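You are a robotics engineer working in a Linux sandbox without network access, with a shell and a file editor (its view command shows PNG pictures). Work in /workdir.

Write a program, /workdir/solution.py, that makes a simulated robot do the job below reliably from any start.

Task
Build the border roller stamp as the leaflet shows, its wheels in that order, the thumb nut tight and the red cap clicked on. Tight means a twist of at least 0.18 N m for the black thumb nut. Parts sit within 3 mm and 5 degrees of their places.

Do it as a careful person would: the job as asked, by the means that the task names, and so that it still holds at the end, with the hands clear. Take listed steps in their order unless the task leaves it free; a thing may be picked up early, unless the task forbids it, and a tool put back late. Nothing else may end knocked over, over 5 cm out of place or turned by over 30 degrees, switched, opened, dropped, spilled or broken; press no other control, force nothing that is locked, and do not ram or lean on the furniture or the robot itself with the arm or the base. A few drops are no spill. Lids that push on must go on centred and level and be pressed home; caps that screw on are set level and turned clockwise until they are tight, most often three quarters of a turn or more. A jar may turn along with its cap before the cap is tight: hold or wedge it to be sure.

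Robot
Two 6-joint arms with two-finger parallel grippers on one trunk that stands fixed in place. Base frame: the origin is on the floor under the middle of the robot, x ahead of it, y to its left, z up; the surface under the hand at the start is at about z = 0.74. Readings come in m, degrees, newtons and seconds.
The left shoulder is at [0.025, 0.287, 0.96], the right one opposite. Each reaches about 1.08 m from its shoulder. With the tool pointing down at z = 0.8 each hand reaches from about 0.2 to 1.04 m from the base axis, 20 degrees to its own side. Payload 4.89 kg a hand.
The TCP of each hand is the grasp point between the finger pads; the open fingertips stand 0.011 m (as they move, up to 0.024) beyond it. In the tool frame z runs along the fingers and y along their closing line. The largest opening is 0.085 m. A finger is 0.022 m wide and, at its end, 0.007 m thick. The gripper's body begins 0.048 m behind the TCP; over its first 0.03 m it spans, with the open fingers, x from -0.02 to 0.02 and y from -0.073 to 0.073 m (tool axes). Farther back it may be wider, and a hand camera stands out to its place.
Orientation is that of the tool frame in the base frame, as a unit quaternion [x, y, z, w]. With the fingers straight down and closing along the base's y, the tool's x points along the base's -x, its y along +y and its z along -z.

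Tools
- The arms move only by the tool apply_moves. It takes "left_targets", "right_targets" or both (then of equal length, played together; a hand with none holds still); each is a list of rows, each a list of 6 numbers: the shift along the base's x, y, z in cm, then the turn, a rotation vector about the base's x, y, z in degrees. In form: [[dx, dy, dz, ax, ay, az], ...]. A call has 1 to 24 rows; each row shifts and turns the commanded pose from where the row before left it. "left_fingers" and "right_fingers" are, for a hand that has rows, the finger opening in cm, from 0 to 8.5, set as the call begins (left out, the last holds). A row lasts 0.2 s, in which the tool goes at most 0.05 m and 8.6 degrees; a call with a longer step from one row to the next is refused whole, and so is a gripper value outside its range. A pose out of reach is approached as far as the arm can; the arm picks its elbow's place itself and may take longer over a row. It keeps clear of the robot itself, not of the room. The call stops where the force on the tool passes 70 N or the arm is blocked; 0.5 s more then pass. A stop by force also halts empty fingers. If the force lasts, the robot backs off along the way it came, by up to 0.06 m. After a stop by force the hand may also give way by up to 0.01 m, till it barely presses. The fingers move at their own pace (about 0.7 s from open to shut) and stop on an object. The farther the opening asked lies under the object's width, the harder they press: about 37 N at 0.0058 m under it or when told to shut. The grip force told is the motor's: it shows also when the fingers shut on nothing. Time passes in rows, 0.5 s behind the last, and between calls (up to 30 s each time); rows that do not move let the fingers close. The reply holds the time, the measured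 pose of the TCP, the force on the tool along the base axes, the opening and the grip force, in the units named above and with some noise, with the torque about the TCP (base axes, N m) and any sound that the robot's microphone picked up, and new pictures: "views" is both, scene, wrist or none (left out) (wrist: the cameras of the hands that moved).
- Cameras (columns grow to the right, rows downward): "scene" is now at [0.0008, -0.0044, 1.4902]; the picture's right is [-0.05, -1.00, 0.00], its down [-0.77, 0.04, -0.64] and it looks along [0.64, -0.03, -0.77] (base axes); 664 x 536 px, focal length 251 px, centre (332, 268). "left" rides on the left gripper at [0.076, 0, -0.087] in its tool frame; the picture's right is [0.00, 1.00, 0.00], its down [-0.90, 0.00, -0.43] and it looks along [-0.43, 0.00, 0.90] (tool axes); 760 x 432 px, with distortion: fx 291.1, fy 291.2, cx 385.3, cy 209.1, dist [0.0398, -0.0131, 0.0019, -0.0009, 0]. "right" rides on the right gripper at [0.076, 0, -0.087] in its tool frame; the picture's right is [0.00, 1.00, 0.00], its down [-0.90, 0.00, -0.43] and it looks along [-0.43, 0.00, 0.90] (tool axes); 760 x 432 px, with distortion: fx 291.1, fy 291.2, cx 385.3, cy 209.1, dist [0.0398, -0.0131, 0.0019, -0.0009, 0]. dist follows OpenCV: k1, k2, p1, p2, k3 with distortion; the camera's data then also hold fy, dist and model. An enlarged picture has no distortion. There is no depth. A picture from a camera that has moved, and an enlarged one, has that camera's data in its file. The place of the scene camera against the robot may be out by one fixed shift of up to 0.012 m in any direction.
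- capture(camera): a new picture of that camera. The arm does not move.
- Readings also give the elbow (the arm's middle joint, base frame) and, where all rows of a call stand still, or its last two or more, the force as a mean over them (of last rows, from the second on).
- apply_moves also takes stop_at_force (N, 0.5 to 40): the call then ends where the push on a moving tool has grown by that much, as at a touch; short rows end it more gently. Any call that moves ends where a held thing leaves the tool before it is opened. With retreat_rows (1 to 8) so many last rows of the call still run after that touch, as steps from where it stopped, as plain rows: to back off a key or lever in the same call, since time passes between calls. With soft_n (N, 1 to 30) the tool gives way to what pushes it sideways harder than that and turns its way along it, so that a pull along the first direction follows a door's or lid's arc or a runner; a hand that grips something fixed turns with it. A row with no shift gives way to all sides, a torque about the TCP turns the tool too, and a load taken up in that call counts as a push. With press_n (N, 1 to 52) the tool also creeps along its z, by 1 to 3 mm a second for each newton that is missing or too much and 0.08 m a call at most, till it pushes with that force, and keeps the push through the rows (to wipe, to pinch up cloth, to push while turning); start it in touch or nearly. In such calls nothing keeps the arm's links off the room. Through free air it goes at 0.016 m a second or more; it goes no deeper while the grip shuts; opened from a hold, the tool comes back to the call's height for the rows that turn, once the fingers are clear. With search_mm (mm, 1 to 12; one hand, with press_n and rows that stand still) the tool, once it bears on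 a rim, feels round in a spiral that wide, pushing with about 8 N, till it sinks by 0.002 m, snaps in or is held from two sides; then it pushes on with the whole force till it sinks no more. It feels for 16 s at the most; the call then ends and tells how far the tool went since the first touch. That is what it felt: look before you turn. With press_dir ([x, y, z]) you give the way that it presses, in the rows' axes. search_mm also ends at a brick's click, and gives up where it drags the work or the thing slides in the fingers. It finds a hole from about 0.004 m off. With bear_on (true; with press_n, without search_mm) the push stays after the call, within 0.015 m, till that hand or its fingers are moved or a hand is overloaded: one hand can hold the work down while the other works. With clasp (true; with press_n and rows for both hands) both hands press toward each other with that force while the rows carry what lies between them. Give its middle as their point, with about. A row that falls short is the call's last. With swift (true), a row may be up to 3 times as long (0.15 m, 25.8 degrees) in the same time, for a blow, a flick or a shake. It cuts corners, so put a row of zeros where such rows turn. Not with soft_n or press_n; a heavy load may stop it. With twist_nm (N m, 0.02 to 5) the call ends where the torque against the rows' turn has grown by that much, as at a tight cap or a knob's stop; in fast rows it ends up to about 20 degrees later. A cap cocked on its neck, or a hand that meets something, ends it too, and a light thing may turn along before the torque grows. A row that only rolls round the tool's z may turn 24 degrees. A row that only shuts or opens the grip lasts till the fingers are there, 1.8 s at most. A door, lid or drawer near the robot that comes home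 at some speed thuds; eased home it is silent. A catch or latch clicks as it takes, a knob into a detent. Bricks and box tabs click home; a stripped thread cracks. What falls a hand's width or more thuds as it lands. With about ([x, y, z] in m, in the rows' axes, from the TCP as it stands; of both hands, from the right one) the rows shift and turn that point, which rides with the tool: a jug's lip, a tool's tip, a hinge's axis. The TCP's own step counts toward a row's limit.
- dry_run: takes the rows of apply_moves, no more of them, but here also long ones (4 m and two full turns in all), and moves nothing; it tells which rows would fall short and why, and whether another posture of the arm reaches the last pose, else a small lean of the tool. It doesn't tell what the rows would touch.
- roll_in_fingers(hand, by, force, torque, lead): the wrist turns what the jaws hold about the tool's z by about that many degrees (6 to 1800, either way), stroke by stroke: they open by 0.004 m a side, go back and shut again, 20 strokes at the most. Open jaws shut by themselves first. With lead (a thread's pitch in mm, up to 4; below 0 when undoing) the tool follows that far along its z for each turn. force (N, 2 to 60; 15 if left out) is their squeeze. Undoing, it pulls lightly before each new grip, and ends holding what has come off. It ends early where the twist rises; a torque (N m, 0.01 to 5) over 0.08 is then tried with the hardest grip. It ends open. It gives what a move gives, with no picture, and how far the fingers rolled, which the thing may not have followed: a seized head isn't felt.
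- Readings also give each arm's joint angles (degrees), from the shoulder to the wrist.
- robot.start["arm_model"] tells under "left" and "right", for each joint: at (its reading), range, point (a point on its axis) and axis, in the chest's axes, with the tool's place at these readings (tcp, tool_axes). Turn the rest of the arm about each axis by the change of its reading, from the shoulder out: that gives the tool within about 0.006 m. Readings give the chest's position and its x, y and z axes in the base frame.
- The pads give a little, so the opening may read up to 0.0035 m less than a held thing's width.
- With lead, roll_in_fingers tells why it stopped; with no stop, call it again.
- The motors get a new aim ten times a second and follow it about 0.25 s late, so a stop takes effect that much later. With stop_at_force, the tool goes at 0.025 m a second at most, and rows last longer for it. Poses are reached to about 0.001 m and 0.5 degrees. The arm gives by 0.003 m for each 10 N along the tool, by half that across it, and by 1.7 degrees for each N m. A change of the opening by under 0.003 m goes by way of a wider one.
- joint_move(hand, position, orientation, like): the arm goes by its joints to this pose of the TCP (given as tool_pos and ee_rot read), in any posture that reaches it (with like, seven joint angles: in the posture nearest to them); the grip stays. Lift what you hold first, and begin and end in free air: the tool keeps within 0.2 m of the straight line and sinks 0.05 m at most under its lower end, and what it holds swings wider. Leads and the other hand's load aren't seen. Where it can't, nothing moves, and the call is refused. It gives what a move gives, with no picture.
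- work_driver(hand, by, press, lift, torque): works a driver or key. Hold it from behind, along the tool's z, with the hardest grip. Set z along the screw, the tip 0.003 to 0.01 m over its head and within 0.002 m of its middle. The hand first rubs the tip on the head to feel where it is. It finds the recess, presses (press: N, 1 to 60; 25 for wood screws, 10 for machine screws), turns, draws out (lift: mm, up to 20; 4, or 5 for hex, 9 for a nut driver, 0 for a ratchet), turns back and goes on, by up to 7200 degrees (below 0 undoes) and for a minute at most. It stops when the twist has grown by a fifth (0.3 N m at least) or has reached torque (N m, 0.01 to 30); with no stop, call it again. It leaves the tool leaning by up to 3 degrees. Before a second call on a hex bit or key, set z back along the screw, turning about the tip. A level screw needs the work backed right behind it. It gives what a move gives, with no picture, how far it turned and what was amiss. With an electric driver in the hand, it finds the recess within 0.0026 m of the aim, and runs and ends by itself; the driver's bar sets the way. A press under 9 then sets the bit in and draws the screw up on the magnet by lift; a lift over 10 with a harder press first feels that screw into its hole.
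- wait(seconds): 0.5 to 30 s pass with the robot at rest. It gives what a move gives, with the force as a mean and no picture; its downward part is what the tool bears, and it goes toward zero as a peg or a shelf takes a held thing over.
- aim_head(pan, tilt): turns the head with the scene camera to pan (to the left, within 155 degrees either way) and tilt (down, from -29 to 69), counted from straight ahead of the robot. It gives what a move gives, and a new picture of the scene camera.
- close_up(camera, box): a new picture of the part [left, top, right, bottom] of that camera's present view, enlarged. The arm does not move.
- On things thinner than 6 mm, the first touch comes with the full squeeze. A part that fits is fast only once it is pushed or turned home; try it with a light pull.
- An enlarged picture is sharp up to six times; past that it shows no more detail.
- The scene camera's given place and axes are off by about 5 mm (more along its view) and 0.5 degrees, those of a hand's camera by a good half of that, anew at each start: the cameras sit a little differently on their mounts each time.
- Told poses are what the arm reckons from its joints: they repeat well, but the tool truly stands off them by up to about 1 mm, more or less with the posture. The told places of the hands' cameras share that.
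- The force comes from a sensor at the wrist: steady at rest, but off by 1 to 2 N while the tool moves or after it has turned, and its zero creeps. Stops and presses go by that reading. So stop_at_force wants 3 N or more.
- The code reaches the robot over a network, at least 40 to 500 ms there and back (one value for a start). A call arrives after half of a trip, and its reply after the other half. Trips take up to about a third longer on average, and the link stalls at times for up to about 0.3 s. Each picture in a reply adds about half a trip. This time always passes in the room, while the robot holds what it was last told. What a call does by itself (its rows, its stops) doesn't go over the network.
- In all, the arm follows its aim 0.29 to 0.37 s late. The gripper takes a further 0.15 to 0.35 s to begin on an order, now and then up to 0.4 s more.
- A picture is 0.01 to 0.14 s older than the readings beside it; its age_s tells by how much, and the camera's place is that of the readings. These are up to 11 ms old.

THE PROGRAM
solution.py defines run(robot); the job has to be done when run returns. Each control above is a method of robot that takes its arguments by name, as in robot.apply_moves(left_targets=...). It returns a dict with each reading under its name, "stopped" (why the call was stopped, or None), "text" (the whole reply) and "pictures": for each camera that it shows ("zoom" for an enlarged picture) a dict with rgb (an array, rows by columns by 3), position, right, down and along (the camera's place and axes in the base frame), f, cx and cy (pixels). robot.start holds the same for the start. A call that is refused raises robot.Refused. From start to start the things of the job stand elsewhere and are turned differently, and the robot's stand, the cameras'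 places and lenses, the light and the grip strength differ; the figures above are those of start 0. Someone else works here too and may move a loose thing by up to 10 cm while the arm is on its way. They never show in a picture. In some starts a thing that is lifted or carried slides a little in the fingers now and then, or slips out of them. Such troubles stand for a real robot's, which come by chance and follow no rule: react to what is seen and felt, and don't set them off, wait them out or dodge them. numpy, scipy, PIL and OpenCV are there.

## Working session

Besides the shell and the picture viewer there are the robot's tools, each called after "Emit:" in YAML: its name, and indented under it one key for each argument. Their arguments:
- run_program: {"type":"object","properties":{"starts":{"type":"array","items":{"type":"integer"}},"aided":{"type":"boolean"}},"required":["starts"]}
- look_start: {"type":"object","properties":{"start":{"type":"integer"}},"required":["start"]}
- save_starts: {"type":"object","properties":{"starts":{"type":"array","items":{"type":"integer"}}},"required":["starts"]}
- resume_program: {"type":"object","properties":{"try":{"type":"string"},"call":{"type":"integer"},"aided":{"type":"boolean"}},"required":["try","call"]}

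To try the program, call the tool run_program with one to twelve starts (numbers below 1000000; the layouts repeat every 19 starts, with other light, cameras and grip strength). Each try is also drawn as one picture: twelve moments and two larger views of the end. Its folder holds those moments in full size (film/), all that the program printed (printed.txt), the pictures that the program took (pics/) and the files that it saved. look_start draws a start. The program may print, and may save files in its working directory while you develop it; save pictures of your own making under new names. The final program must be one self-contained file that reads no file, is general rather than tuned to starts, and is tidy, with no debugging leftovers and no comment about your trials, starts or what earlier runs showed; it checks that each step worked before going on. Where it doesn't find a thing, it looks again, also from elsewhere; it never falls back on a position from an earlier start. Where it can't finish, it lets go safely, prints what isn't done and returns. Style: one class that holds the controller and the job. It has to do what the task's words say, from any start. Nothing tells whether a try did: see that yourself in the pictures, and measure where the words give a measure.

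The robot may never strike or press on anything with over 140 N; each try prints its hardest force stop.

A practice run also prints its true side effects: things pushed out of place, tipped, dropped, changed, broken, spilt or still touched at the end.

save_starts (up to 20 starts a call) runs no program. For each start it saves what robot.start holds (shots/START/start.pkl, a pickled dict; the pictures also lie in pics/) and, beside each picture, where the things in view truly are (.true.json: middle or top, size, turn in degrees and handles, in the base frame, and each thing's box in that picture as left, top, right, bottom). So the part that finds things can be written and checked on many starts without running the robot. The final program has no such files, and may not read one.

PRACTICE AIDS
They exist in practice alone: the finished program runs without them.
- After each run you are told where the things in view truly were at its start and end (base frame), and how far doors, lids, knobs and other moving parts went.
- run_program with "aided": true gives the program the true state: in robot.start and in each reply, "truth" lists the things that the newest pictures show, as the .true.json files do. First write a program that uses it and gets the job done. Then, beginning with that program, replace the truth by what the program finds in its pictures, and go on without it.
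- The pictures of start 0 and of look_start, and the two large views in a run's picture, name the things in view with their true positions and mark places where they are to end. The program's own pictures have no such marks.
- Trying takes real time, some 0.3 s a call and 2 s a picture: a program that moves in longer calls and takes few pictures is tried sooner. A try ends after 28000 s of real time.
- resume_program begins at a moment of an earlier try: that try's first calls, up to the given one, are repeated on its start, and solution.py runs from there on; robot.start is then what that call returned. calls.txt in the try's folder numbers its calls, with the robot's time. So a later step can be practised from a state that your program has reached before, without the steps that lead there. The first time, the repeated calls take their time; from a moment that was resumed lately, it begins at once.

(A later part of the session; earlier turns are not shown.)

```bash
cd /workdir; cat dev/lib.py; cat src/b_geom.py | sed -n 1,400p | grep -n "^def \|^@" ; ls runs/016_start17/pics | tail -70 | tr '\n' ' '; sed -n 480,495p runs/016_start17/calls.txt | cut -c1-150; ls runs/016_start17/*.pkl
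```

```text
import pickle,glob,sys,time
for _f in sorted(glob.glob('/workdir/src/[a-y]*.py')): exec(compile(open(_f).read(),_f,'exec'))
np.set_printoptions(precision=2,suppress=True,linewidth=200)
def kind(n):
    for k,v in (('wheel','wheel'),('spacer','spacer'),('ink roller','roller'),('bridge','bridge'),('nut','nut'),('cap','cap'),('frame','frame'),('board','board'),('leaflet','leaflet')):
        if k in n: return v
def true_pose(t):
    k=kind(t['name']); c=np.array(t['centre']); R=turn(UP,t['yaw']+(90 if k=='board' else 0))
    if k=='frame': return pose_of(np.r_[c[:2],t['foot_top_z'][0]]-R[:,0]*0.0815,R)
    if k=='board': return pose_of(np.r_[c[:2],0.74],R)
    return pose_of(c-R@shape_of(k).middle,R)
def draw(view,shape,pose,im=None,col=(0,255,0)):
    im=view.rgb[...,::-1].copy() if im is None else im
    p,t,w=visible_edges(shape,pose,view)
    for u in project(view,carry(pose,p)): cv2.circle(im,(int(round(u[0])),int(round(u[1]))),1,col,-1)
    return im
def montage(ims,cols,w,out='/workdir/pics/m.png'):
    ims=[cv2.resize(i,(w,int(i.shape[0]*w/i.shape[1])),interpolation=cv2.INTER_AREA) for i in ims]
    h=max(i.shape[0] for i in ims); ims=[np.pad(i,((0,h-i.shape[0]),(0,0),(0,0))) for i in ims]
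    while len(ims)%cols: ims.append(ims[0]*0)
    cv2.imwrite(out,np.vstack([np.hstack(ims[k:k+cols]) for k in range(0,len(ims),cols)]))
def load(s): return pickle.load(open(f'/workdir/runs/007_start{s}/log.pkl','rb'))
def colour(n):
    if 'frame' in n: return 'wood'
    c=n.split()[0]; return c if c in HUES or c=='black' else 'grey'
def thing_of(n): return SimpleNamespace(kind=kind(n),shape=shape_of(kind(n)),colour=colour(n),name=n)
import json
def truth0(s):
    T={}
    for c in ('scene','left','right'):
        for t in json.load(open(f'/workdir/shots/{s}/pics/000_{c}.true.json'))['things']: T[t['name'],tuple(t['centre'])]=t
    return list(T.values())
def pic(path):
    d=json.load(open(path[:-4]+'.json')); d['rgb']=cv2.imread(path)[...,::-1].copy(); return d
def builder(run,call):
    class R: Refused=KeyError
    s=int(run.split('start')[1])%19; R.start=pickle.load(open(f'/workdir/shots/{s if s<8 else 0}/start.pkl','rb'))
    b=StampBuilder(R); vars(b).update(pickle.load(open(f'/workdir/runs/{run}/state{call}.pkl','rb'))); return b
def put(b,h,p): b.readings[h+'_tool_pos']=p[:3,3]; b.readings[h+'_ee_rot']=Rotation.from_matrix(p[:3,:3]).as_quat()
5:def pose_of(position=(0, 0, 0), rotation=np.eye(3)):
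11:def inverse(pose):
15:def carry(pose, points):
20:def shifted(pose, shift):
24:def unit(vectors):
28:def turn(axis, degrees):
32:def angle_between(a, b):
36:def swing(a, b):
44:def turned_about(pose, point, rotation):
48:def nudge(twist):
53:def rotation_between(a, b):
58:def spin_between(a, b):
62:def tilt_of(pose):
66:def levelled(pose, pivot):
71:def middle_of(thing):
75:def posed(things):
79:def outline_distance(solid, xy):
85:def outline(solid, spacing):
91:@functools.lru_cache(maxsize=None)
92:def rounded_rectangle(half_length, half_width, radius, spacing):
107:def with_z(xy, z):
113:def surface(solid, spacing):
122:def shape_of(kind, mounted=()):
137:def clearance(points, obstacles):
148:def hidden(points, eye, solids, margin=-0.2 * MM):
164:def solid_edges(solid, eye, spacing):
189:def covered(view, points):
198:def visible_edges(shape, pose, view, whole=False):
707_left.json 707_left.png 709_left.json 709_left.png 712_left.json 712_left.png 715_right.json 715_right.png 717_right.json 717_right.png 719_right.json 719_right.png 721_right.json 721_right.png 723_zoom.json 723_zoom.png 724_zoom.json 724_zoom.png 725_zoom.json 725_zoom.png 726_zoom.json 726_zoom.png 727_zoom.json 727_zoom.png 728_zoom.json 728_zoom.png 730_left.json 730_left.png 732_left.json 732_left.png 734_left.json 734_left.png 736_left.json 736_left.png 739_right.json 739_right.png 741_right.json 741_right.png 743_right.json 743_right.png 745_right.json 745_right.png 747_zoom.json 747_zoom.png 748_zoom.json 748_zoom.png 749_zoom.json 749_zoom.png 750_zoom.json 750_zoom.png 751_zoom.json 751_zoom.png 752_zoom.json 752_zoom.png 754_left.json 754_left.png 756_left.json 756_left.png 758_left.json 758_left.png 761_left.json 761_left.png 764_right.json 764_right.png 766_right.json 766_right.png 768_right.json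 768_right.png 770_right.json 770_right.png 480 1035.4 s apply_moves
481 1037.4 s apply_moves
482 1037.5 s close_up
483 1040.8 s apply_moves
484 1040.9 s close_up
485 1041.6 s capture
486 1044.8 s apply_moves
487 1044.9 s close_up
488 1047.7 s apply_moves
489 1049.2 s apply_moves
490 1052.3 s apply_moves
491 1052.4 s close_up
492 1054.3 s apply_moves
493 1054.4 s close_up
494 1056.6 s apply_moves
495 1057.7 s apply_moves
runs/016_start17/state110.pkl
runs/016_start17/state132.pkl
runs/016_start17/state154.pkl
runs/016_start17/state162.pkl
runs/016_start17/state173.pkl
runs/016_start17/state201.pkl
runs/016_start17/state219.pkl
runs/016_start17/state238.pkl
runs/016_start17/state256.pkl
runs/016_start17/state274.pkl
runs/016_start17/state295.pkl
runs/016_start17/state482.pkl
runs/016_start17/state508.pkl
runs/016_start17/state518.pkl
runs/016_start17/state525.pkl
runs/016_start17/state549.pkl
runs/016_start17/state55.pkl
runs/016_start17/state573.pkl
runs/016_start17/state597.pkl
runs/016_start17/state621.pkl
runs/016_start17/state645.pkl
runs/016_start17/state669.pkl
runs/016_start17/state693.pkl
runs/016_start17/state717.pkl
runs/016_start17/state73.pkl
runs/016_start17/state92.pkl
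```

```bash
cd /workdir; for s in 40 43 10 12 16 26 15; do echo == $s; grep -n -B7 '!!' runs/016_start$s/dev.txt | cut -c1-210; done | head -120
```

```text
== 40
108- 354.7 #165   pick spacer
109- 354.7 #165     plan left lean,pitch,aside,shy,narrow [30. 30.  7.  1.  0.]
110- 361.6 #168     = at [901. -78. 753.] tilt 0.0 ERR [-0.6  0.3  0. ] tt 0 sup 0.92
111- 361.6 #168     plan left lean,pitch,aside,shy,narrow [30. 30.  7.  1.  0.]
112- 367.2 #170     refresh spacer True 1 sup 0.91 at [902. -78. 753.] tilt 0.0 ERR [-0.4 -0.2  0. ] tt 0
113- 371.7 #172    held left 0.0216 37.7 [ 7.66  0.   23.06]
114- 371.7 #172   slide_on spacer
115: 371.7 #172    !! plan_fit RuntimeError('the spacer must be gripped anew') 0.0216 37.7 fits []
--
142- 463.5 #210       >  stopped in row 5 (left hand): force 
143- 470.2 #214    frame sup 0.68 1 rawtilt 0.20 at [628. 124. 802.] tilt 0.0 yaw -90.2 ERR [ 0.1 -0.6  0.1] tt 0
144- 470.2 #214    height -1.5 [0.81 0.8  0.79 0.44] TRUE 0.0 tilt 0
145- 470.2 #214  install spacer
146- 470.2 #214   pick spacer
147- 479.5 #218     = at [ 523. -121.  744.] tilt 0.0 ERR [ 0.5 -0.7 -0. ] tt 0 sup 0.91
148- 483.0 #220     refresh spacer True 1 sup 0.90 at [ 523. -121.  744.] tilt 0.0 ERR [ 0.7 -0.7 -0. ] tt 0
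149: 489.4 #223    !! pick RuntimeError('the fingers missed the spacer') 0.0359 0.0 fits [0.79 0.82 0.82 0.77 0.79 0.93 0.9  0.9 ]
150- 489.4 #223  recover spacer
151- 491.8 #224  install spacer
152- 491.8 #224   pick spacer
153: 495.4 #226    !! locate RuntimeError('the spacer is not where it was seen') 0.0359 0.1 fits [0.07 0.08 0.12 0.13 0.11 0.12 0.08]
--
223- 667.3 #321       > SEARCH  
224- 685.0 #322       >  stopped in row 1 (right hand): force 
225- 687.8 #323   tighten nut
226- 702.4 #326     frame sup 0.63 1 rawtilt 0.15 at [639. 121. 802.] tilt 0.0 yaw -83.1 ERR [-0.3 -0.4  0.1] tt 0
227- 702.4 #326     height 6.3 [0.9  0.91 0.92 0.92] TRUE 5.6 tilt 0
228- 710.5 #330       >  stopped in row 5 (right hand): force 
229- 712.2 #330     lower short 18.4 [0.1, -0.6, 0.1]
230: 723.8 #335    !! tighten RuntimeError('the fingers missed the handle') 0.038 0.1 fits [0.63 0.9  0.91 0.92 0.92 0.46]
== 43
43- 143.7 #57    pick green wheel
44- 161.1 #60      = at [536.  29. 745.] tilt 0.0 ERR [0.3 0.2 0. ] tt 0 sup 0.79
45- 165.1 #62      refresh green wheel True 1 sup 0.81 at [536.  29. 745.] tilt 0.0 ERR [-0.1  0.1  0. ] tt 0
46- 170.7 #64     held right 0.05 24.3 [ 0.09  0.   17.99]
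47- 170.7 #64    slide_on green wheel
48- 170.7 #64      fit lift 36 yaw 180
49- 170.7 #65        >  stopped in row 14 (right hand): the held thing left the tool thud
50: 177.5 #66     !! command RuntimeError('the green wheel slipped out of the fingers') 0.0495 0.1 fits []
--
79- 212.4 #83      frame sup 0.92 1 rawtilt 0.04 at [678. -32. 802.] tilt 0.0 yaw 106.4 ERR [0.1 0.4 0.1] tt 0
80- 229.9 #90     frame sup 0.83 1 rawtilt 0.12 at [678. -31. 802.] tilt 0.0 yaw 106.6 ERR [-0.1  0.6  0.1] tt 0
81- 229.9 #90     height -1.1 [0.82 0.81 0.79 0.65] TRUE -0.0 tilt 0
82- 229.9 #90   install spacer
83- 229.9 #90    pick spacer
84- 234.1 #93      = at [ 698. -202.  753.] tilt 0.0 ERR [-0.7 -0.1 -0. ] tt 0 sup 0.89
85- 238.0 #95      refresh spacer False 1 sup 0.64 at [ 698. -202.  753.] tilt 0.0 ERR [-0.7 -0.1 -0. ] tt 0
86: 238.0 #95     !! pick RuntimeError('the spacer has moved') 0.0355 0.0 fits [0.74 0.8  0.73 0.72 0.7  0.89 0.78 0.64]
--
139- 360.1 #156   pick yellow wheel
140- 371.5 #160     = at [901. 194. 754.] tilt 0.0 ERR [-1.   0.3  0. ] tt 0 sup 0.87
141- 376.5 #162     refresh yellow wheel True 1 sup 0.87 at [901. 194. 754.] tilt 0.0 ERR [-1.1  0.3  0. ] tt 0
142- 382.4 #164    held left 0.05 24.8 [ 0.74  0.   17.68]
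143- 382.4 #164   slide_on yellow wheel
144- 382.4 #164     fit lift 0 yaw 180
145- 382.4 #165       >  stopped in row 15 (left hand): the held thing left the tool 
146: 388.6 #166    !! command RuntimeError('the yellow wheel slipped out of the fingers') 0.0495 0.2 fits []
--
188- 498.0 #210   pick purple wheel
189- 508.8 #214     = at [707. 165. 754.] tilt 0.0 ERR [-0.8  0.3  0. ] tt 0 sup 0.86
190- 513.3 #216     refresh purple wheel True 1 sup 0.85 at [707. 165. 754.] tilt 0.0 ERR [-0.9  0.3  0. ] tt 0
191- 518.8 #218    held left 0.0495 24.7 [ 0.93  0.   17.58]
192- 518.8 #218   slide_on purple wheel
193- 518.8 #218     fit lift 0 yaw 0
194- 518.8 #219       >  stopped in row 12 (left hand): the held thing left the tool thud
195: 524.0 #220    !! command RuntimeError('the purple wheel slipped out of the fingers') 0.0488 0.0 fits []
== 10
138- 447.8 #194     = at [ 539. -202.  744.] tilt 0.0 ERR [-0.3 -0.8  0. ] tt 0 sup 0.93
139- 447.8 #194     plan right lean,pitch,aside,shy,narrow [ 0.  0. -7. -0.  0.]
140- 451.5 #196     refresh spacer True 1 sup 0.91 at [ 539. -202.  744.] tilt 0.0 ERR [ 0.  -0.8  0. ] tt 0
141- 456.4 #198    held right 0.0221 23.3 [-6.35  0.   21.59]
142- 456.4 #198   slide_on spacer
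143- 456.4 #198     fit lift 0 yaw 0
144- 456.4 #199       >  stopped in row 15 (right hand): the held thing left the tool thud
145: 461.6 #200    !! command RuntimeError('the spacer slipped out of the fingers') 0.0221 0.0 fits []
== 12
156- 489.5 #244     = at [ 780. -281.  759.] tilt 0.0 ERR [ 0.  -0.5  0.5] tt 0 sup 0.89
157- 489.5 #244     plan right lean,pitch,aside,shy,narrow [ 0.  0. -0.  1. -0.]
158- 495.0 #246     refresh bridge True 1 sup 0.86 at [ 780. -280.  759.] tilt 0.0 ERR [-0.3 -0.2  0.5] tt 0
159- 500.1 #248    held right 0.0281 38.6 [-0.11  0.   21.43]
160- 500.1 #248   slide_on bridge
161- 500.1 #248     fit lift 0 yaw 180
162- 500.1 #249       >  stopped in row 13 (right hand): the held thing left the tool 
163: 505.4 #250    !! command RuntimeError('the bridge slipped out of the fingers') 0.0281 0.0 fits []
== 16
48- 132.9 #57    pick green wheel
49- 144.3 #61      = at [619. 351. 745.] tilt 0.0 ERR [-1.1  0.7  0. ] tt 0 sup 0.85
50- 150.3 #63      refresh green wheel True 1 sup 0.85 at [619. 351. 745.] tilt 0.0 ERR [-1.   0.7  0. ] tt 0
51- 155.8 #65     held left 0.0499 26.5 [ 0.44  0.   17.1 ]
52- 155.8 #65    slide_on green wheel
53- 155.8 #65      fit lift 36 yaw 180
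54- 155.8 #66        >  stopped in row 14 (left hand): the held thing left the tool thud
55: 162.6 #67     !! command RuntimeError('the green wheel slipped out of the fingers') 0.0492 0.1 fits []
--
108- 306.1 #124     frame sup 0.77 1 rawtilt 0.09 at [ 617. -134.  802.] tilt 0.0 yaw -98.5 ERR [ 0.9 -0.2  0.1] tt 0
109- 321.0 #131    frame sup 0.79 1 rawtilt 0.09 at [ 616. -134.  802.] tilt 0.0 yaw -98.2 ERR [ 0.4 -0.4  0.1] tt 0
110- 321.0 #131    height 0.1 [0.77 0.76 0.73 0.71] TRUE -0.0 tilt 0
111- 321.0 #131  install spacer
112- 321.0 #131   pick spacer
113- 325.4 #134     = at [515. -43. 753.] tilt 0.0 ERR [ 0.6 -1.1 -0. ] tt 0 sup 0.94
114- 329.0 #136     refresh spacer False 8 sup 0.52 at [515. -43. 753.] tilt 0.0 ERR [ 0.6 -1.1 -0. ] tt 0
115: 329.0 #136    !! pick RuntimeError('the spacer has moved') 0.036 0.0 fits [0.52 0.12 0.14 0.36 0.35 0.27 0.38 0.27]
== 26
== 15
240- 883.8 #416   pick red cap
241- 883.8 #416     plan right lean,pitch,aside,shy,narrow [15. 15. -4.  1.  0.]
242- 888.6 #419     = at [836.  78. 755.] tilt 0.0 ERR [ 0.7 -1.1  0.5] tt 0 sup 0.78
243- 888.6 #419     plan right lean,pitch,aside,shy,narrow [15. 15. -4.  1.  0.]
244- 892.5 #421     refresh red cap True 1 sup 0.91 at [834.  79. 754.] tilt 0.0 ERR [-0.6  0.1  0.5] tt 0
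245- 897.0 #423    held right 0.0141 31.3 [-4.49  0.   22.4 ]
246- 897.0 #423   slide_on red cap
247: 897.0 #423    !! plan_fit RuntimeError('the red cap must be gripped anew') 0.0141 31.3 fits []
```

```bash
cd /workdir; sed -n 145,175p runs/016_start40/dev.txt | cut -c1-200; echo ...; sed -n 212,262p runs/016_start40/dev.txt | cut -c1-220; ls runs/016_start17/pics | grep -E "^5[3-6].*png" | tr '\n' ' '; sed -n 120,215p src/b_geom.py
```

```text
 470.2 #214  install spacer
 470.2 #214   pick spacer
 479.5 #218     = at [ 523. -121.  744.] tilt 0.0 ERR [ 0.5 -0.7 -0. ] tt 0 sup 0.91
 483.0 #220     refresh spacer True 1 sup 0.90 at [ 523. -121.  744.] tilt 0.0 ERR [ 0.7 -0.7 -0. ] tt 0
 489.4 #223    !! pick RuntimeError('the fingers missed the spacer') 0.0359 0.0 fits [0.79 0.82 0.82 0.77 0.79 0.93 0.9  0.9 ]
 489.4 #223  recover spacer
 491.8 #224  install spacer
 491.8 #224   pick spacer
 495.4 #226    !! locate RuntimeError('the spacer is not where it was seen') 0.0359 0.1 fits [0.07 0.08 0.12 0.13 0.11 0.12 0.08]
 495.4 #226  recover spacer
 495.4 #226   seek spacer
 495.4 #226    survey
 498.8 #233     scan scene
 498.8 #233       frame at [628. 124. 802.] tilt 0.0 yaw -90.2 ERR [ 0.1 -0.6  0.1] tt 0
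 498.8 #233       spacer at [560. -33. 744.] tilt 0.0 ERR [ 1.1 -1.5 -0. ] tt 0
 498.8 #233       orange wheel at [739. 231. 754.] tilt 0.0 ERR [ 1.5 -0.8 -0. ] tt 0
 498.8 #233       roller at [775. -46. 790.] tilt 0.0 ERR [-0.2 -1.3  0. ] tt 0
 498.8 #233       bridge at [ 838. -284.  752.] tilt 0.0 ERR [ 7.7 -4.1 -7.5] tt 0
 498.8 #233       nut at [ 774. -272.  756.] tilt 0.0 ERR [ 1.3 -1.8  0. ] tt 0
 498.8 #233       red cap at [754.  -7. 755.] tilt 0.0 ERR [ 0.8 -1.1  0.5] tt 0
 498.8 #233  install spacer
 498.8 #233   pick spacer
 512.7 #236     = at [559. -32. 744.] tilt 0.0 ERR [ 0.2 -1.3 -0. ] tt 0 sup 0.90
 516.0 #238     refresh spacer True 1 sup 0.91 at [559. -32. 744.] tilt 0.0 ERR [ 0.1 -1.2 -0. ] tt 0
 520.6 #240    held left 0.0221 37.9 [ 0.02  0.   21.81]
 520.6 #240   slide_on spacer
 520.6 #240     fit lift 0 yaw 180
 523.8 #242     grip [-0.92 -0.44 21.24] axis [0.12 0.  ] sup 0.83/0.86 at [628. 239. 877.] tilt 0.2 ERR [ 0.3 -0.   0.1] tt 0
 523.8 #243     frame sup 0.73 1 rawtilt 0.21 at [628. 124. 802.] tilt 0.0 yaw -89.9 ERR [ 0.1 -0.7  0.1] tt 0
 545.5 #252    frame sup 0.75 1 rawtilt 0.25 at [628. 124. 802.] tilt 0.0 yaw -89.7 ERR [ 0.2 -0.9  0.1] tt 0
 545.5 #252    height 1.2 [0.93 0.92 0.64 0.42] TRUE -1.0 tilt 0
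...
 642.2 #306  install nut
 642.2 #306   pick nut
 647.3 #309     = at [ 773. -271.  756.] tilt 0.0 ERR [ 0.5 -0.6  0. ] tt 0 sup 0.93
 651.7 #311     refresh nut True 1 sup 0.92 at [ 773. -271.  756.] tilt 0.0 ERR [ 0.4 -0.5  0. ] tt 0
 656.1 #313    held right 0.026 37.7 [ 0.2   0.   19.79]
 656.1 #313   slide_on nut
 656.1 #313     fit lift 0 yaw 180
 660.5 #315     grip [-0.21 -0.26 19.78] axis [-0.16  0.  ] sup 0.91/0.95 at [629. 237. 880.] tilt 0.1 ERR [ 0.5 -0.2 -0.3] tt 0
 660.5 #316     frame sup 0.69 1 rawtilt 0.05 at [630. 123. 802.] tilt 0.0 yaw -89.3 ERR [ 1.7 -0.5  0.1] tt 0
 665.3 #320       >  stopped in row 7 (right hand): force 
 667.3 #320     lower short 5.0 [-0.2, 1.0, -0.3]
 667.3 #321       > SEARCH  
 685.0 #322       >  stopped in row 1 (right hand): force 
 687.8 #323   tighten nut
 702.4 #326     frame sup 0.63 1 rawtilt 0.15 at [639. 121. 802.] tilt 0.0 yaw -83.1 ERR [-0.3 -0.4  0.1] tt 0
 702.4 #326     height 6.3 [0.9  0.91 0.92 0.92] TRUE 5.6 tilt 0
 710.5 #330       >  stopped in row 5 (right hand): force 
 712.2 #330     lower short 18.4 [0.1, -0.6, 0.1]
 723.8 #335    !! tighten RuntimeError('the fingers missed the handle') 0.038 0.1 fits [0.63 0.9  0.91 0.92 0.92 0.46]
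 723.8 #335  recover nut
 725.2 #336  install nut
 725.2 #336   tighten nut
 734.6 #338     frame sup 0.60 11 rawtilt 1.16 at [638. 121. 802.] tilt 0.0 yaw -83.2 ERR [ 0.5 -0.2  0.1] tt 0
 734.6 #338     height 7.0 [0.87 0.88 0.88 0.88] TRUE 5.6 tilt 0
 764.0 #349     turn -320 {} rel 12 fy -83 [0.629, 0.202, 0.855] tcp [0.629, 0.2019, 0.8709] lean 0.3 F [4.5, -17.4, 2.3] T [2.63, 0.96, 0.06] g 10.6 HF [0.4, 0.5, -0.4]
 776.3 #354     turn -320 {} rel 53 fy -83 [0.629, 0.202, 0.854] tcp [0.629, 0.2019, 0.8707] lean 0.2 F [4.0, -17.0, 2.2] T [2.51, 0.94, 0.06] g 11.8 HF [0.7, -0.2, -1.0]
 788.6 #359     turn -320 {} rel 92 fy -83 [0.629, 0.202, 0.853] tcp [0.6291, 0.2019, 0.8712] lean 0.1 F [3.8, -17.3, 3.3] T [2.58, 0.85, 0.06] g 12.6 HF [0.8, 0.2, -0.4]
 801.1 #364     turn -320 {} rel 133 fy -83 [0.629, 0.202, 0.852] tcp [0.6289, 0.202, 0.8711] lean 0.2 F [4.0, -17.4, 1.8] T [2.5, 0.95, 0.06] g 12.1 HF [0.0, -0.2, 0.1]
 813.3 #369     turn -320 {} rel 172 fy -83 [0.629, 0.202, 0.851] tcp [0.6301, 0.2017, 0.8708] lean 0.3 F [6.9, -17.4, 1.5] T [2.52, 0.8, 0.07] g 11.3 HF [0.6, -0.9, -0.3]
 825.5 #374     turn -320 {} rel 212 fy -83 [0.629, 0.202, 0.85] tcp [0.6294, 0.2018, 0.871] lean 0.5 F [4.6, -17.6, 1.9] T [2.57, 0.93, 0.05] g 11.0 HF [0.5, 0.2, -0.3]
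 837.7 #379     turn -320 {} rel 319 fy -83 [0.629, 0.202, 0.849] tcp [0.6284, 0.2017, 0.8689] lean 0.1 F [5.2, -16.1, -1.6] T [2.52, 0.95, 0.12] g 11.9 HF [0.4, -0.2, 0.1]
 874.0 #403    X inc g 37.6 315:0.17 312:0.15 309:0.22 306:0.2 303:0.21 303:0.29 303:0.16 303:0.14 302:0.29 302:0.29 301:0.19 301:0.27 302:0.16 301:0.19 301:0.28 300:0.38 299:0.32 298:0.3 298:0.27 298:0.18
 880.3 #408       >  stopped in row 2 (left hand): the torque grew by the amount asked 
 881.2 #408     turn -72 {'twist_nm': 0.18} rel 297 fy -83 [0.629, 0.202, 0.849] tcp [0.6289, 0.2019, 0.8716] lean 0.1 F [-0.3, -0.6, 0.4] T [0.12, -0.05, -0.28] g 38.1 HF [0.6, 0.3, -0.4]
 884.4 #409     turn -22 {} rel 297 fy -84 [0.63, 0.202, 0.849] tcp [0.6294, 0.2021, 0.8716] lean 0.1 F [1.3, -1.5, 1.0] T [0.24, 0.04, 0.41] g 37.4 HF [-2.0, -0.4, 0.0]
 890.5 #415       >  stopped in row 2 (left hand): the torque grew by the amount asked 
 891.5 #415     turn -30 {'twist_nm': 0.18} rel 296 fy -83 [0.629, 0.202, 0.849] tcp [0.6289, 0.2021, 0.872] lean 0.4 F [-0.3, 1.2, 0.0] T [-0.15, -0.06, -0.22] g 37.9 HF [1.6, 0.4, -0.1]
 894.6 #416     turn -22 {} rel 296 fy -84 [0.629, 0.202, 0.849] tcp [0.6294, 0.2021, 0.8718] lean 0.3 F [0.7, -1.0, 0.0] T [0.05, -0.17, 0.3] g 38.2 HF [-1.0, 0.7, 0.3]
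 905.3 #422    frame sup 0.68 1 rawtilt 0.05 at [638. 121. 802.] tilt 0.0 yaw -83.6 ERR [-0.5 -0.5  0.1] tt 0
 905.3 #422    height 1.0 [0.79 0.79 0.45 0.41] TRUE -0.4 tilt 0
 905.3 #422  install red cap
 905.3 #422   pick red cap
 908.9 #425     = at [753.  -7. 755.] tilt 0.0 ERR [-0.4 -1.   0.5] tt 0 sup 0.96
 912.4 #427     refresh red cap True 1 sup 0.94 at [752.  -7. 755.] tilt 0.0 ERR [-0.5 -0.8  0.5] tt 0
 916.9 #429    held left 0.014 38.5 [ 0.1  0.  21.4]
 916.9 #429   slide_on red cap
 916.9 #429     fit lift 0 yaw 0
 919.7 #431     grip [ 0.88 -0.47 21.56] axis [-0.41 -0.  ] sup 0.92/0.97 at [637. 131. 879.] tilt 0.4 ERR [-0.5 -0.2  0.5] tt 1
 919.7 #432     frame sup 0.82 1 rawtilt 0.19 at [639. 121. 802.] tilt 0.0 yaw -83.4 ERR [-0.3 -0.4  0.1] tt 0
 925.0 #435     lower short 1.0 [-0.6, 0.3, 2.8]
 925.0 #436      >   snap
530_zoom.png 531_left.png 533_zoom.png 537_zoom.png 539_zoom.png 555_zoom.png 558_zoom.png 559_zoom.png 560_zoom.png 561_zoom.png 562_zoom.png 563_zoom.png 565_zoom.png 566_left.png 568_zoom.png 

def shape_of(kind, mounted=()):
    """A thing's solids, rings and surface points, with those of the parts that are mounted on it."""
    solids, rings = SOLIDS[kind], RINGS.get(kind, np.zeros((0, 5)))
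    for part in mounted:
        x, _, z = part.seat
        solids = np.vstack([solids, part.shape.solids + (x, 0, 0, 0, 0, z, z, 0)])
        rings = np.vstack([rings, part.shape.rings + (x, 0, z, 0, 0)])
    low = np.c_[solids[:, :2] - solids[:, 2:4], solids[:, 5]].min(0)
    high = np.c_[solids[:, :2] + solids[:, 2:4], solids[:, 6]].max(0)
    spacing = np.clip(max(high - low) / 30, 0.8 * MM, 2.5 * MM)
    return SimpleNamespace(kind=kind, solids=solids, rings=rings, spacing=spacing,
                           points=np.vstack([surface(solid, 3 * spacing) for solid in solids]),
                           size=high - low, middle=(low + high) / 2, is_round=bool(high[0] == high[1]))


def clearance(points, obstacles):
    """How far, sideways, the points keep from all posed solids that they don't pass over."""
    least = np.inf
    for pose, solids in obstacles:
        local = carry(inverse(pose), points)
        for solid in solids:
            beside = local[(local[:, 2] > solid[5] - MM) & (local[:, 2] < solid[6] + MM), :2]
            least = min(least, outline_distance(solid, beside).min(initial=np.inf))
    return least


def hidden(points, eye, solids, margin=-0.2 * MM):
    """Which points lie behind one of the solids, as seen from the eye."""
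    rays = eye - points
    climb = np.where(np.abs(rays[:, 2]) < 1e-9, 1e-9, rays[:, 2])
    run = np.maximum((rays[:, :2] ** 2).sum(1), 1e-12)
    behind = np.zeros(len(points), bool)
    for solid in solids:
        grown = margin - 0.35 * solid[7]
        ends = (np.array([[solid[5] - grown], [solid[6] + grown]]) - points[:, 2]) / climb
        enter, leave = np.clip(np.sort(ends, 0), 0, 1)
        nearest = np.clip(((solid[:2] - points[:, :2]) * rays[:, :2]).sum(1) / run, enter, leave)
        passed = points[:, :2] + np.array([enter, nearest, leave])[..., None] * rays[:, :2]
        behind |= (leave > enter) & (outline_distance(solid, passed).min(0) < grown)
    return behind


def solid_edges(solid, eye, spacing):
    """Yields the points, tangents and weight of each edge of a solid that faces the eye."""
    xy, normals = outline(solid, spacing)
    bevel = solid[7]
    sideways = with_z(normals, 0.0)
    tangents = with_z(normals[:, ::-1] * (-1, 1), 0.0)
    for z, sign in ((solid[5], -1), (solid[6], 1)):
        core = with_z(xy - bevel * normals, z - sign * bevel)
        view = unit(eye - core)
        side, face = (view * sideways).sum(1, keepdims=True), sign * view[:, 2:]
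        rim = ((side > 0) != (face > 0))[:, 0]
        bulge = unit(np.abs(face) * sideways + np.abs(side) * sign * UP)
        yield (core + bevel * bulge)[rim], tangents[rim], 1.0
        if bevel < 1.2 * MM:
            crease = ((side > 0) & (face > 0))[:, 0]
            yield (core + bevel * unit(sideways + sign * UP))[crease], tangents[crease], 0.3
    facing = ((eye[:2] - xy) * normals).sum(1)
    heights = np.arange(solid[5] + bevel + spacing / 2, solid[6] - bevel, spacing)
    for k in np.flatnonzero((facing > 0) != np.roll(facing > 0, 1)):
        share = facing[k] / (facing[k] - facing[k - 1])
        normal = unit(normals[k] + share * (normals[k - 1] - normals[k]))
        flank = xy[k] + solid[4] * (normal - normals[k])
        yield with_z(np.tile(flank, (len(heights), 1)), heights), np.tile(UP, (len(heights), 1)), 1.0


def covered(view, points):
    """Which points a view cannot show."""
    blocked = ~in_picture(view, points)
    for pose, solids in view.covers:
        local = inverse(pose)
        blocked |= hidden(carry(local, points), carry(local, view.pose[:3, 3]), solids, 0.8 * MM)
    return blocked


def visible_edges(shape, pose, view, whole=False):
    """Edge points of a shape that show in a view: points and tangents in its frame, and weights.

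    With whole, only those that the shape itself hides are left out.
    """
    eye = carry(inverse(pose), view.pose[:3, 3])
    edges = [edge for solid in shape.solids for edge in solid_edges(solid, eye, shape.spacing)]
    for x, y, z, radius, side in shape.rings:
        if unit(eye - (x, y, z))[2] * np.sign(side) > 0.3:
            xy, normals = outline(np.array([x, y, radius, radius, radius]), min(shape.spacing, MM))
            edges.append((with_z(xy, z), with_z(normals[:, ::-1] * (-1, 1), 0.0), 0.7))
    points, tangents = (np.vstack([edge[k] for edge in edges]) for k in (0, 1))
    weights = np.concatenate([np.full(len(edge[0]), edge[2]) for edge in edges])
    lifted = points + np.where(weights[:, None] == 0.7, 3 * MM * unit(eye - points), 0)
    keep = ~hidden(lifted, eye, shape.solids)
    if shape.kind == "frame":
        keep &= (points[:, 0] < NECK[0]) | (points[:, 0] > NECK[1])
    if not whole:
```

```bash
cd /workdir; for d in runs/016_start* runs/015_start* runs/014_start*; do echo == $d; grep -E "turn -320|turn -284" $d/dev.txt | sed -n '1p;3p;7,9p' | sed 's/ {} / /' | cut -c1-200; done
```

```text
== runs/016_start10
 700.6 #315     turn -320 rel 69 fy 85 [0.62, 0.018, 0.855] tcp [0.6205, 0.018, 0.8708] lean 0.3 F [-5.3, -0.3, 4.3] T [-0.32, -0.96, -0.02] g 8.5 HF [1.0, -0.8, -0.7]
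 725.8 #325     turn -320 rel 149 fy 85 [0.62, 0.018, 0.853] tcp [0.6204, 0.018, 0.8702] lean 0.3 F [-5.6, -0.7, 3.8] T [-0.33, -0.98, -0.03] g 8.8 HF [1.0, -0.1, -0.3]
 776.7 #345     turn -320 rel 11 fy 85 [0.62, 0.018, 0.849] tcp [0.6201, 0.0182, 0.8693] lean 0.1 F [-7.2, 0.9, -0.1] T [-0.29, -0.9, 0.03] g 9.9 HF [0.9, 0.4, -0.2]
 850.3 #389     turn -284 rel 351 fy 85 [0.62, 0.018, 0.85] tcp [0.6195, 0.0177, 0.8713] lean 0.4 F [-4.4, -0.1, -0.1] T [-0.22, -0.54, 0.15] g 24.0 HF [2.4, 0.9, -0.4]
 862.0 #394     turn -284 rel 347 fy 85 [0.62, 0.018, 0.85] tcp [0.6203, 0.0176, 0.8716] lean 0.3 F [-5.3, 0.6, 0.4] T [-0.13, -0.29, 0.16] g 24.1 HF [1.1, 0.3, -0.1]
== runs/016_start12
 614.3 #304     turn -320 rel 128 fy -105 [0.581, 0.038, 0.855] tcp [0.5814, 0.0377, 0.8703] lean 0.1 F [-0.8, 2.3, -4.8] T [-0.15, -0.45, -0.02] g 13.9 HF [-1.0, -1.7, 0.9]
 639.3 #314     turn -320 rel 207 fy -105 [0.581, 0.037, 0.853] tcp [0.5808, 0.0375, 0.8709] lean 0.1 F [-2.1, 3.8, -4.5] T [-0.29, -0.48, -0.02] g 14.5 HF [-0.2, -1.2, 0.2]
 688.4 #334     turn -320 rel 64 fy -105 [0.582, 0.037, 0.849] tcp [0.5803, 0.0377, 0.869] lean 0.4 F [-2.3, 3.9, -7.5] T [-0.3, -0.43, 0.06] g 17.5 HF [-1.6, -0.6, 0.5]
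== runs/016_start15
 660.6 #300     turn -320 rel 97 fy 120 [0.764, -0.063, 0.855] tcp [0.7638, -0.0627, 0.871] lean 0.4 F [-8.5, 10.6, 4.1] T [-1.26, -1.28, -0.49] g 11.3 HF [0.4, -0.1, 0.0]
 685.6 #310     turn -320 rel 177 fy 120 [0.764, -0.063, 0.853] tcp [0.763, -0.0634, 0.8701] lean 0.3 F [-10.4, 9.6, 4.2] T [-1.37, -1.38, -0.49] g 11.4 HF [0.3, 0.6, -0.1]
 783.3 #359     turn -320 rel 30 fy 120 [0.763, -0.064, 0.849] tcp [0.7636, -0.0629, 0.869] lean 0.0 F [-2.3, 3.1, -0.2] T [-0.44, -0.42, -0.06] g 12.9 HF [0.1, -0.1, -0.2]
 850.5 #400     turn -284 rel 11 fy 119 [0.762, -0.064, 0.849] tcp [0.7636, -0.0623, 0.8712] lean 0.2 F [-2.0, 2.6, -0.2] T [-0.29, -0.29, 0.17] g 30.9 HF [1.2, 0.2, 0.0]
 861.6 #405     turn -284 rel 7 fy 120 [0.763, -0.063, 0.849] tcp [0.7633, -0.0627, 0.8716] lean 0.4 F [-3.3, 3.6, 0.0] T [-0.22, -0.17, 0.21] g 30.9 HF [2.4, -0.4, 0.2]
== runs/016_start16
 674.1 #313     turn -320 rel 118 fy -97 [0.626, -0.053, 0.855] tcp [0.6262, -0.0538, 0.87] lean 0.5 F [11.4, 4.3, 5.8] T [-0.27, 1.49, 0.04] g 8.1 HF [-1.2, -1.2, 1.0]
 700.0 #323     turn -320 rel 199 fy -97 [0.626, -0.053, 0.853] tcp [0.626, -0.0536, 0.8704] lean 0.5 F [10.5, 2.2, 6.8] T [-0.32, 1.61, 0.07] g 10.2 HF [-0.8, -1.0, 0.4]
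 751.9 #343     turn -320 rel 65 fy -98 [0.627, -0.054, 0.849] tcp [0.6253, -0.0537, 0.8686] lean 0.4 F [9.3, 4.9, 2.9] T [-0.28, 1.58, 0.16] g 9.8 HF [-0.1, -1.0, 0.4]
 822.5 #384     turn -284 rel 41 fy -98 [0.628, -0.054, 0.849] tcp [0.625, -0.054, 0.8717] lean 0.4 F [1.4, 0.8, 0.3] T [-0.04, 0.2, 0.24] g 26.9 HF [0.3, 0.6, 0.0]
 834.2 #389     turn -284 rel 38 fy -98 [0.628, -0.054, 0.849] tcp [0.6252, -0.0538, 0.8718] lean 0.4 F [1.8, 0.8, 0.0] T [-0.06, 0.23, 0.25] g 26.8 HF [-0.4, 0.2, 0.5]
== runs/016_start17
 742.0 #324     turn -320 rel 269 fy -145 [0.687, 0.088, 0.855] tcp [0.6867, 0.0873, 0.8706] lean 0.1 F [8.7, 9.8, 6.5] T [-1.2, 0.73, -0.15] g 8.1 HF [-0.7, -1.2, 0.2]
 767.3 #334     turn -320 rel 351 fy -145 [0.687, 0.088, 0.853] tcp [0.6866, 0.0876, 0.8699] lean 0.3 F [6.2, 9.9, 5.0] T [-1.29, 0.73, -0.13] g 7.8 HF [-1.7, 0.3, 0.2]
 866.0 #383     turn -320 rel 207 fy -145 [0.688, 0.087, 0.849] tcp [0.686, 0.0876, 0.8689] lean 0.1 F [2.2, 3.0, 0.3] T [-0.38, 0.24, 0.01] g 8.8 HF [-1.2, -0.2, 0.3]
 934.9 #424     turn -320 rel 198 fy -145 [0.687, 0.087, 0.849] tcp [0.6859, 0.087, 0.8686] lean 0.0 F [0.0, 1.7, 1.0] T [-0.24, 0.05, 0.04] g 10.5 HF [-0.1, -1.3, 0.5]
1002.2 #465     turn -284 rel 191 fy -145 [0.686, 0.087, 0.85] tcp [0.6864, 0.0873, 0.8719] lean 0.4 F [2.0, -0.1, -0.2] T [-0.29, 0.1, 0.16] g 20.5 HF [-1.0, -0.1, 0.2]
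== runs/016_start26
 609.6 #293     turn -320 rel 32 fy -60 [0.543, -0.026, 0.855] tcp [0.5432, -0.0264, 0.8706] lean 0.2 F [-2.7, 2.4, 8.1] T [-0.33, -0.27, -0.03] g 6.6 HF [0.2, -0.6, -0.6]
 635.4 #303     turn -320 rel 111 fy -60 [0.543, -0.026, 0.853] tcp [0.5433, -0.0262, 0.8711] lean 0.3 F [-2.0, 2.6, 7.9] T [-0.29, -0.23, -0.04] g 6.2 HF [0.5, -0.3, -0.5]
 685.9 #323     turn -320 rel 341 fy -61 [0.544, -0.026, 0.849] tcp [0.5438, -0.0256, 0.8689] lean 0.3 F [-1.7, 2.8, 2.9] T [-0.38, -0.27, -0.03] g 7.6 HF [-0.1, -1.5, -0.7]
 754.4 #364     turn -284 rel 317 fy -61 [0.544, -0.025, 0.849] tcp [0.5433, -0.0254, 0.8717] lean 0.4 F [-0.9, 0.5, 0.4] T [-0.07, -0.06, 0.24] g 21.0 HF [0.3, -1.1, -0.4]
 765.5 #369     turn -284 rel 314 fy -61 [0.545, -0.026, 0.849] tcp [0.5431, -0.0259, 0.8716] lean 0.2 F [-1.1, 3.0, 1.3] T [0.1, 0.04, 0.24] g 20.6 HF [0.1, -2.6, -1.2]
== runs/016_start40
 764.0 #349     turn -320 rel 12 fy -83 [0.629, 0.202, 0.855] tcp [0.629, 0.2019, 0.8709] lean 0.3 F [4.5, -17.4, 2.3] T [2.63, 0.96, 0.06] g 10.6 HF [0.4, 0.5, -0.4]
 788.6 #359     turn -320 rel 92 fy -83 [0.629, 0.202, 0.853] tcp [0.6291, 0.2019, 0.8712] lean 0.1 F [3.8, -17.3, 3.3] T [2.58, 0.85, 0.06] g 12.6 HF [0.8, 0.2, -0.4]
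 837.7 #379     turn -320 rel 319 fy -83 [0.629, 0.202, 0.849] tcp [0.6284, 0.2017, 0.8689] lean 0.1 F [5.2, -16.1, -1.6] T [2.52, 0.95, 0.12] g 11.9 HF [0.4, -0.2, 0.1]
== runs/016_start43
 829.3 #350     turn -320 rel 277 fy 110 [0.706, -0.109, 0.855] tcp [0.7059, -0.1091, 0.8703] lean 0.1 F [0.9, 2.4, 3.7] T [-0.28, 0.07, 0.26] g 9.3 HF [1.1, 0.8, 0.5]
 856.0 #361     turn -320 rel 357 fy 110 [0.706, -0.109, 0.853] tcp [0.706, -0.1091, 0.8701] lean 0.4 F [1.6, 1.0, 3.2] T [-0.23, 0.11, 0.23] g 7.7 HF [0.8, 1.8, 1.1]
 962.0 #411     turn -320 rel 220 fy 109 [0.705, -0.11, 0.849] tcp [0.7057, -0.1095, 0.869] lean 0.3 F [0.5, 0.9, 0.3] T [-0.09, 0.02, 0.15] g 8.9 HF [1.6, -0.7, 0.6]
1034.7 #452     turn -284 rel 202 fy 109 [0.704, -0.11, 0.849] tcp [0.7058, -0.1088, 0.8717] lean 0.4 F [0.6, -0.3, 1.1] T [0.05, 0.1, 0.21] g 24.9 HF [1.0, 0.1, 0.8]
1046.5 #457     turn -284 rel 198 fy 109 [0.705, -0.11, 0.849] tcp [0.7054, -0.109, 0.871] lean 0.1 F [-1.0, 2.3, 0.6] T [-0.09, -0.13, 0.19] g 25.1 HF [1.0, -1.0, 2.0]
== runs/015_start10
 656.9 #296     turn -320  tcp [0.6206, 0.0162, 0.8711] lean 0.3 F [-5.8, -0.4, 3.3] T [-0.37, -0.9, -0.01] g 9.0 HF [0.0, 1.0, 0.4]
 682.8 #306     turn -320  tcp [0.6215, 0.0167, 0.8703] lean 0.7 F [-5.4, 1.9, 3.6] T [-0.38, -0.93, 0.0] g 8.8 HF [1.8, -0.1, 1.0]
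 734.6 #326     turn -320  tcp [0.6207, 0.0163, 0.8687] lean 0.1 F [-5.5, 0.4, -0.5] T [-0.38, -1.03, 0.0] g 10.7 HF [1.6, -0.1, 0.8]
 768.1 #345     turn -284  tcp [0.6205, 0.0166, 0.8714] lean 0.1 F [-3.9, 2.3, -0.1] T [-0.11, -0.43, 0.15] g 23.5 HF [1.7, 0.6, 1.3]
 779.6 #350     turn -284  tcp [0.6199, 0.0162, 0.8713] lean 0.1 F [-3.9, 2.4, -0.2] T [-0.11, -0.45, 0.13] g 24.5 HF [1.9, 0.4, 1.0]
== runs/015_start11
 589.1 #268     turn -320  tcp [0.5517, 0.0646, 0.8703] lean 0.3 F [-2.8, -5.8, 1.8] T [0.96, -0.4, 0.15] g 9.1 HF [-1.6, 0.2, -0.7]
 615.1 #278     turn -320  tcp [0.5513, 0.0645, 0.871] lean 0.1 F [-6.2, -5.7, 1.9] T [0.99, -0.41, 0.14] g 8.9 HF [-0.2, -0.3, -0.2]
 668.9 #298     turn -320  tcp [0.5518, 0.065, 0.8689] lean 0.5 F [-3.0, -5.5, -0.6] T [1.02, -0.59, 0.18] g 10.4 HF [-0.4, 0.8, -0.3]
== runs/015_start12
 639.0 #287     turn -320  tcp [0.5814, 0.0303, 0.8704] lean 0.3 F [-0.5, 1.8, -5.4] T [-0.27, -0.49, -0.02] g 14.3 HF [0.2, -1.9, -0.1]
 663.5 #297     turn -320  tcp [0.5807, 0.0305, 0.8709] lean 0.2 F [-0.9, 2.5, -5.3] T [-0.29, -0.51, -0.01] g 17.8 HF [0.4, -1.2, -0.5]
 713.8 #317     turn -320  tcp [0.5808, 0.0307, 0.8691] lean 0.1 F [-2.2, 1.3, -7.5] T [-0.18, -0.51, 0.18] g 19.6 HF [-0.5, -0.3, 0.1]
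== runs/015_start13
 621.5 #303     turn -320  tcp [0.6331, 0.1017, 0.8699] lean 0.3 F [-1.1, -2.4, 2.2] T [0.34, -0.11, -0.07] g 17.6 HF [-0.2, 0.9, 0.5]
 646.7 #314     turn -320  tcp [0.6332, 0.1016, 0.8706] lean 0.4 F [-3.0, -2.0, 3.4] T [0.23, -0.11, -0.07] g 18.8 HF [0.6, 0.9, -0.5]
 698.0 #335     turn -320  tcp [0.632, 0.1013, 0.8697] lean 0.3 F [-1.6, -2.3, 2.0] T [0.12, -0.24, -0.05] g 17.4 HF [0.1, 0.2, 0.3]
== runs/015_start14
 592.2 #272     turn -320  tcp [0.6432, 0.0554, 0.8712] lean 0.3 F [-1.3, -1.5, 4.1] T [0.29, -0.28, 0.06] g 19.1 HF [1.5, -1.6, -1.3]
 619.4 #282     turn -320  tcp [0.6429, 0.0552, 0.8708] lean 0.2 F [-4.1, 0.1, 4.1] T [0.19, -0.26, 0.04] g 16.9 HF [0.8, -3.0, -0.6]
 674.3 #303     turn -320  tcp [0.6429, 0.0552, 0.8693] lean 0.4 F [-2.8, -0.6, 2.2] T [0.22, -0.23, 0.23] g 20.9 HF [1.1, -2.2, -0.7]
== runs/015_start15
 794.6 #334     turn -320  tcp [0.7612, -0.066, 0.8704] lean 0.3 F [-3.3, 1.9, 4.1] T [-0.39, -0.4, -0.1] g 12.0 HF [0.3, 0.3, -0.2]
 820.6 #345     turn -320  tcp [0.7613, -0.0656, 0.8709] lean 0.1 F [-3.1, 1.4, 4.1] T [-0.32, -0.32, -0.1] g 12.2 HF [0.5, 0.6, -0.1]
 893.0 #375     turn -320  tcp [0.7614, -0.0661, 0.8697] lean 0.5 F [-2.7, 3.1, 0.4] T [-0.38, -0.36, -0.04] g 12.8 HF [1.4, -0.2, 0.0]
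 923.3 #392     turn -284  tcp [0.7615, -0.0651, 0.8712] lean 0.1 F [-2.0, 1.9, -0.4] T [-0.27, -0.18, 0.23] g 30.9 HF [2.2, 0.7, -0.2]
 934.6 #397     turn -284  tcp [0.7613, -0.0657, 0.8714] lean 0.4 F [-4.0, 3.6, 0.3] T [-0.22, -0.26, 0.23] g 31.0 HF [2.2, -0.2, 0.0]
== runs/015_start16
 703.5 #317     turn -320  tcp [0.6176, -0.0561, 0.871] lean 0.3 F [10.1, 3.3, 6.3] T [-0.31, 1.67, 0.06] g 10.0 HF [0.9, -0.3, 0.0]
 728.8 #327     turn -320  tcp [0.6185, -0.056, 0.8703] lean 0.2 F [10.2, 2.4, 7.4] T [-0.35, 1.69, 0.07] g 10.2 HF [0.1, 0.0, 0.6]
 781.0 #347     turn -320  tcp [0.6177, -0.0558, 0.8689] lean 0.0 F [10.0, 1.3, 2.4] T [-0.3, 1.6, 0.08] g 8.9 HF [0.1, 0.3, -0.3]
 814.1 #364     turn -284  tcp [0.6174, -0.0558, 0.8719] lean 0.3 F [1.4, 0.9, -0.1] T [-0.06, 0.16, 0.19] g 27.2 HF [-0.2, 0.1, -0.1]
 825.6 #369     turn -284  tcp [0.6171, -0.0561, 0.8714] lean 0.3 F [0.7, 0.7, 0.0] T [-0.04, 0.17, 0.24] g 27.0 HF [-0.9, -0.5, -0.1]
== runs/015_start17
 843.4 #357     turn -320  tcp [0.6889, 0.0919, 0.8703] lean 0.3 F [6.8, 9.0, 7.6] T [-1.16, 1.0, -0.16] g 8.3 HF [-0.6, -0.7, -0.4]
 868.3 #367     turn -320  tcp [0.689, 0.0921, 0.871] lean 0.3 F [6.7, 9.7, 7.8] T [-1.22, 1.04, -0.16] g 7.6 HF [-1.1, -0.6, -0.4]
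 930.3 #392     turn -320  tcp [0.6879, 0.0915, 0.8687] lean 0.2 F [2.0, 3.3, 0.7] T [-0.35, 0.37, 0.07] g 8.7 HF [-0.1, -0.5, -1.0]
 960.9 #409     turn -284  tcp [0.6883, 0.0913, 0.8716] lean 0.0 F [1.3, 0.9, 0.6] T [-0.16, 0.18, 0.12] g 20.8 HF [-1.7, -0.1, -1.0]
 973.4 #415     turn -284  tcp [0.6883, 0.0907, 0.8715] lean 0.1 F [1.2, 1.0, 0.7] T [-0.11, 0.12, 0.1] g 20.8 HF [-1.4, -1.6, -1.1]
== runs/015_start18
 562.5 #272     turn -320  tcp [0.7443, 0.0452, 0.8705] lean 0.1 F [-1.2, -3.0, 1.3] T [0.35, -0.1, -0.19] g 10.9 HF [1.0, -1.0, 0.2]
 586.6 #282     turn -320  tcp [0.7444, 0.0459, 0.8708] lean 0.1 F [-0.9, -3.5, -0.4] T [0.25, -0.1, -0.2] g 11.1 HF [-0.3, -0.2, -0.2]
 636.3 #303     turn -320  tcp [0.7441, 0.0457, 0.8691] lean 0.2 F [-0.1, -4.5, -3.0] T [0.4, -0.08, -0.07] g 13.3 HF [0.0, 0.3, -0.7]
 666.4 #320     turn -284  tcp [0.745, 0.0454, 0.872] lean 0.1 F [2.7, -0.8, -0.2] T [0.04, -0.07, 0.28] g 23.9 HF [-1.8, 0.1, -0.6]
 677.4 #325     turn -284  tcp [0.7451, 0.0455, 0.8719] lean 0.2 F [0.9, -0.2, -0.2] T [-0.03, 0.03, 0.24] g 24.6 HF [-0.2, 0.0, -0.5]
== runs/015_start9
 624.4 #294     turn -320  tcp [0.5425, -0.023, 0.8712] lean 0.5 F [-1.8, 1.7, 4.1] T [-0.25, 0.08, -0.06] g 9.7 HF [0.8, -1.2, -0.5]
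 649.1 #304     turn -320  tcp [0.5427, -0.0234, 0.87] lean 0.5 F [-0.3, 3.0, 4.0] T [-0.23, -0.09, -0.07] g 9.1 HF [1.3, -1.5, -0.3]
 710.5 #329     turn -320  tcp [0.5421, -0.0227, 0.8687] lean 0.5 F [-0.8, 1.3, -0.3] T [0.07, -0.03, 0.04] g 11.5 HF [2.8, -2.2, 0.0]
 740.6 #346     turn -284  tcp [0.542, -0.0228, 0.8709] lean 0.2 F [-0.3, 2.0, 0.6] T [0.04, -0.01, 0.14] g 24.6 HF [1.7, -1.6, -0.4]
 751.7 #351     turn -284  tcp [0.542, -0.0225, 0.8712] lean 0.5 F [-0.7, 2.8, 0.6] T [-0.05, 0.06, 0.28] g 25.5 HF [1.8, -1.9, -0.4]
== runs/014_start1
 661.9 #323     turn -320 rel 54 fy -76 [0.732, 0.111, 0.855] tcp [0.7321, 0.1096, 0.8702] lean 0.1 F [-0.4, 1.6, 10.5] T [-0.36, -0.02, 0.1] g 10.0 HF [0.1, 0.9, 0.4]
 686.3 #333     turn -320 rel 134 fy -76 [0.732, 0.111, 0.853] tcp [0.7322, 0.1093, 0.8712] lean 0.3 F [-0.8, 1.4, 9.5] T [-0.4, 0.05, 0.12] g 10.5 HF [0.0, 0.2, 0.1]
 735.7 #353     turn -320 rel 355 fy -76 [0.731, 0.111, 0.849] tcp [0.7316, 0.1094, 0.8693] lean 0.3 F [0.9, 0.7, 6.9] T [-0.33, -0.06, 0.18] g 12.6 HF [-1.4, 1.7, 1.1]
== runs/014_start21
== runs/014_start23
== runs/014_start25
== runs/014_start26
== runs/014_start8
 693.8 #297     turn -320 rel 249 fy 101 [0.645, -0.039, 0.855] tcp [0.6458, -0.0386, 0.8701] lean 0.1 F [4.8, 2.7, 3.4] T [-0.21, 0.86, -0.02] g 9.4 HF [2.0, -1.5, 0.8]
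 719.5 #307     turn -320 rel 329 fy 101 [0.645, -0.039, 0.853] tcp [0.6453, -0.0389, 0.8704] lean 0.4 F [4.1, 3.2, 2.9] T [-0.16, 0.82, -0.04] g 9.3 HF [0.9, -0.6, 0.3]
 782.4 #332     turn -320 rel 186 fy 101 [0.644, -0.039, 0.849] tcp [0.6444, -0.0387, 0.8693] lean 0.2 F [0.6, 0.7, -0.5] T [-0.01, 0.51, 0.1] g 10.6 HF [1.4, 0.3, 0.4]
 814.4 #349     turn -284 rel 160 fy 101 [0.644, -0.039, 0.849] tcp [0.6448, -0.0386, 0.8714] lean 0.5 F [-1.2, 0.4, -0.1] T [0.04, 0.47, 0.39] g 31.5 HF [3.0, 0.0, 0.0]
 826.0 #354     turn -284 rel 156 fy 101 [0.645, -0.039, 0.85] tcp [0.645, -0.0384, 0.871] lean 0.3 F [-0.2, 1.3, -0.3] T [-0.1, 0.29, 0.15] g 32.1 HF [2.3, -0.3, -0.1]
```

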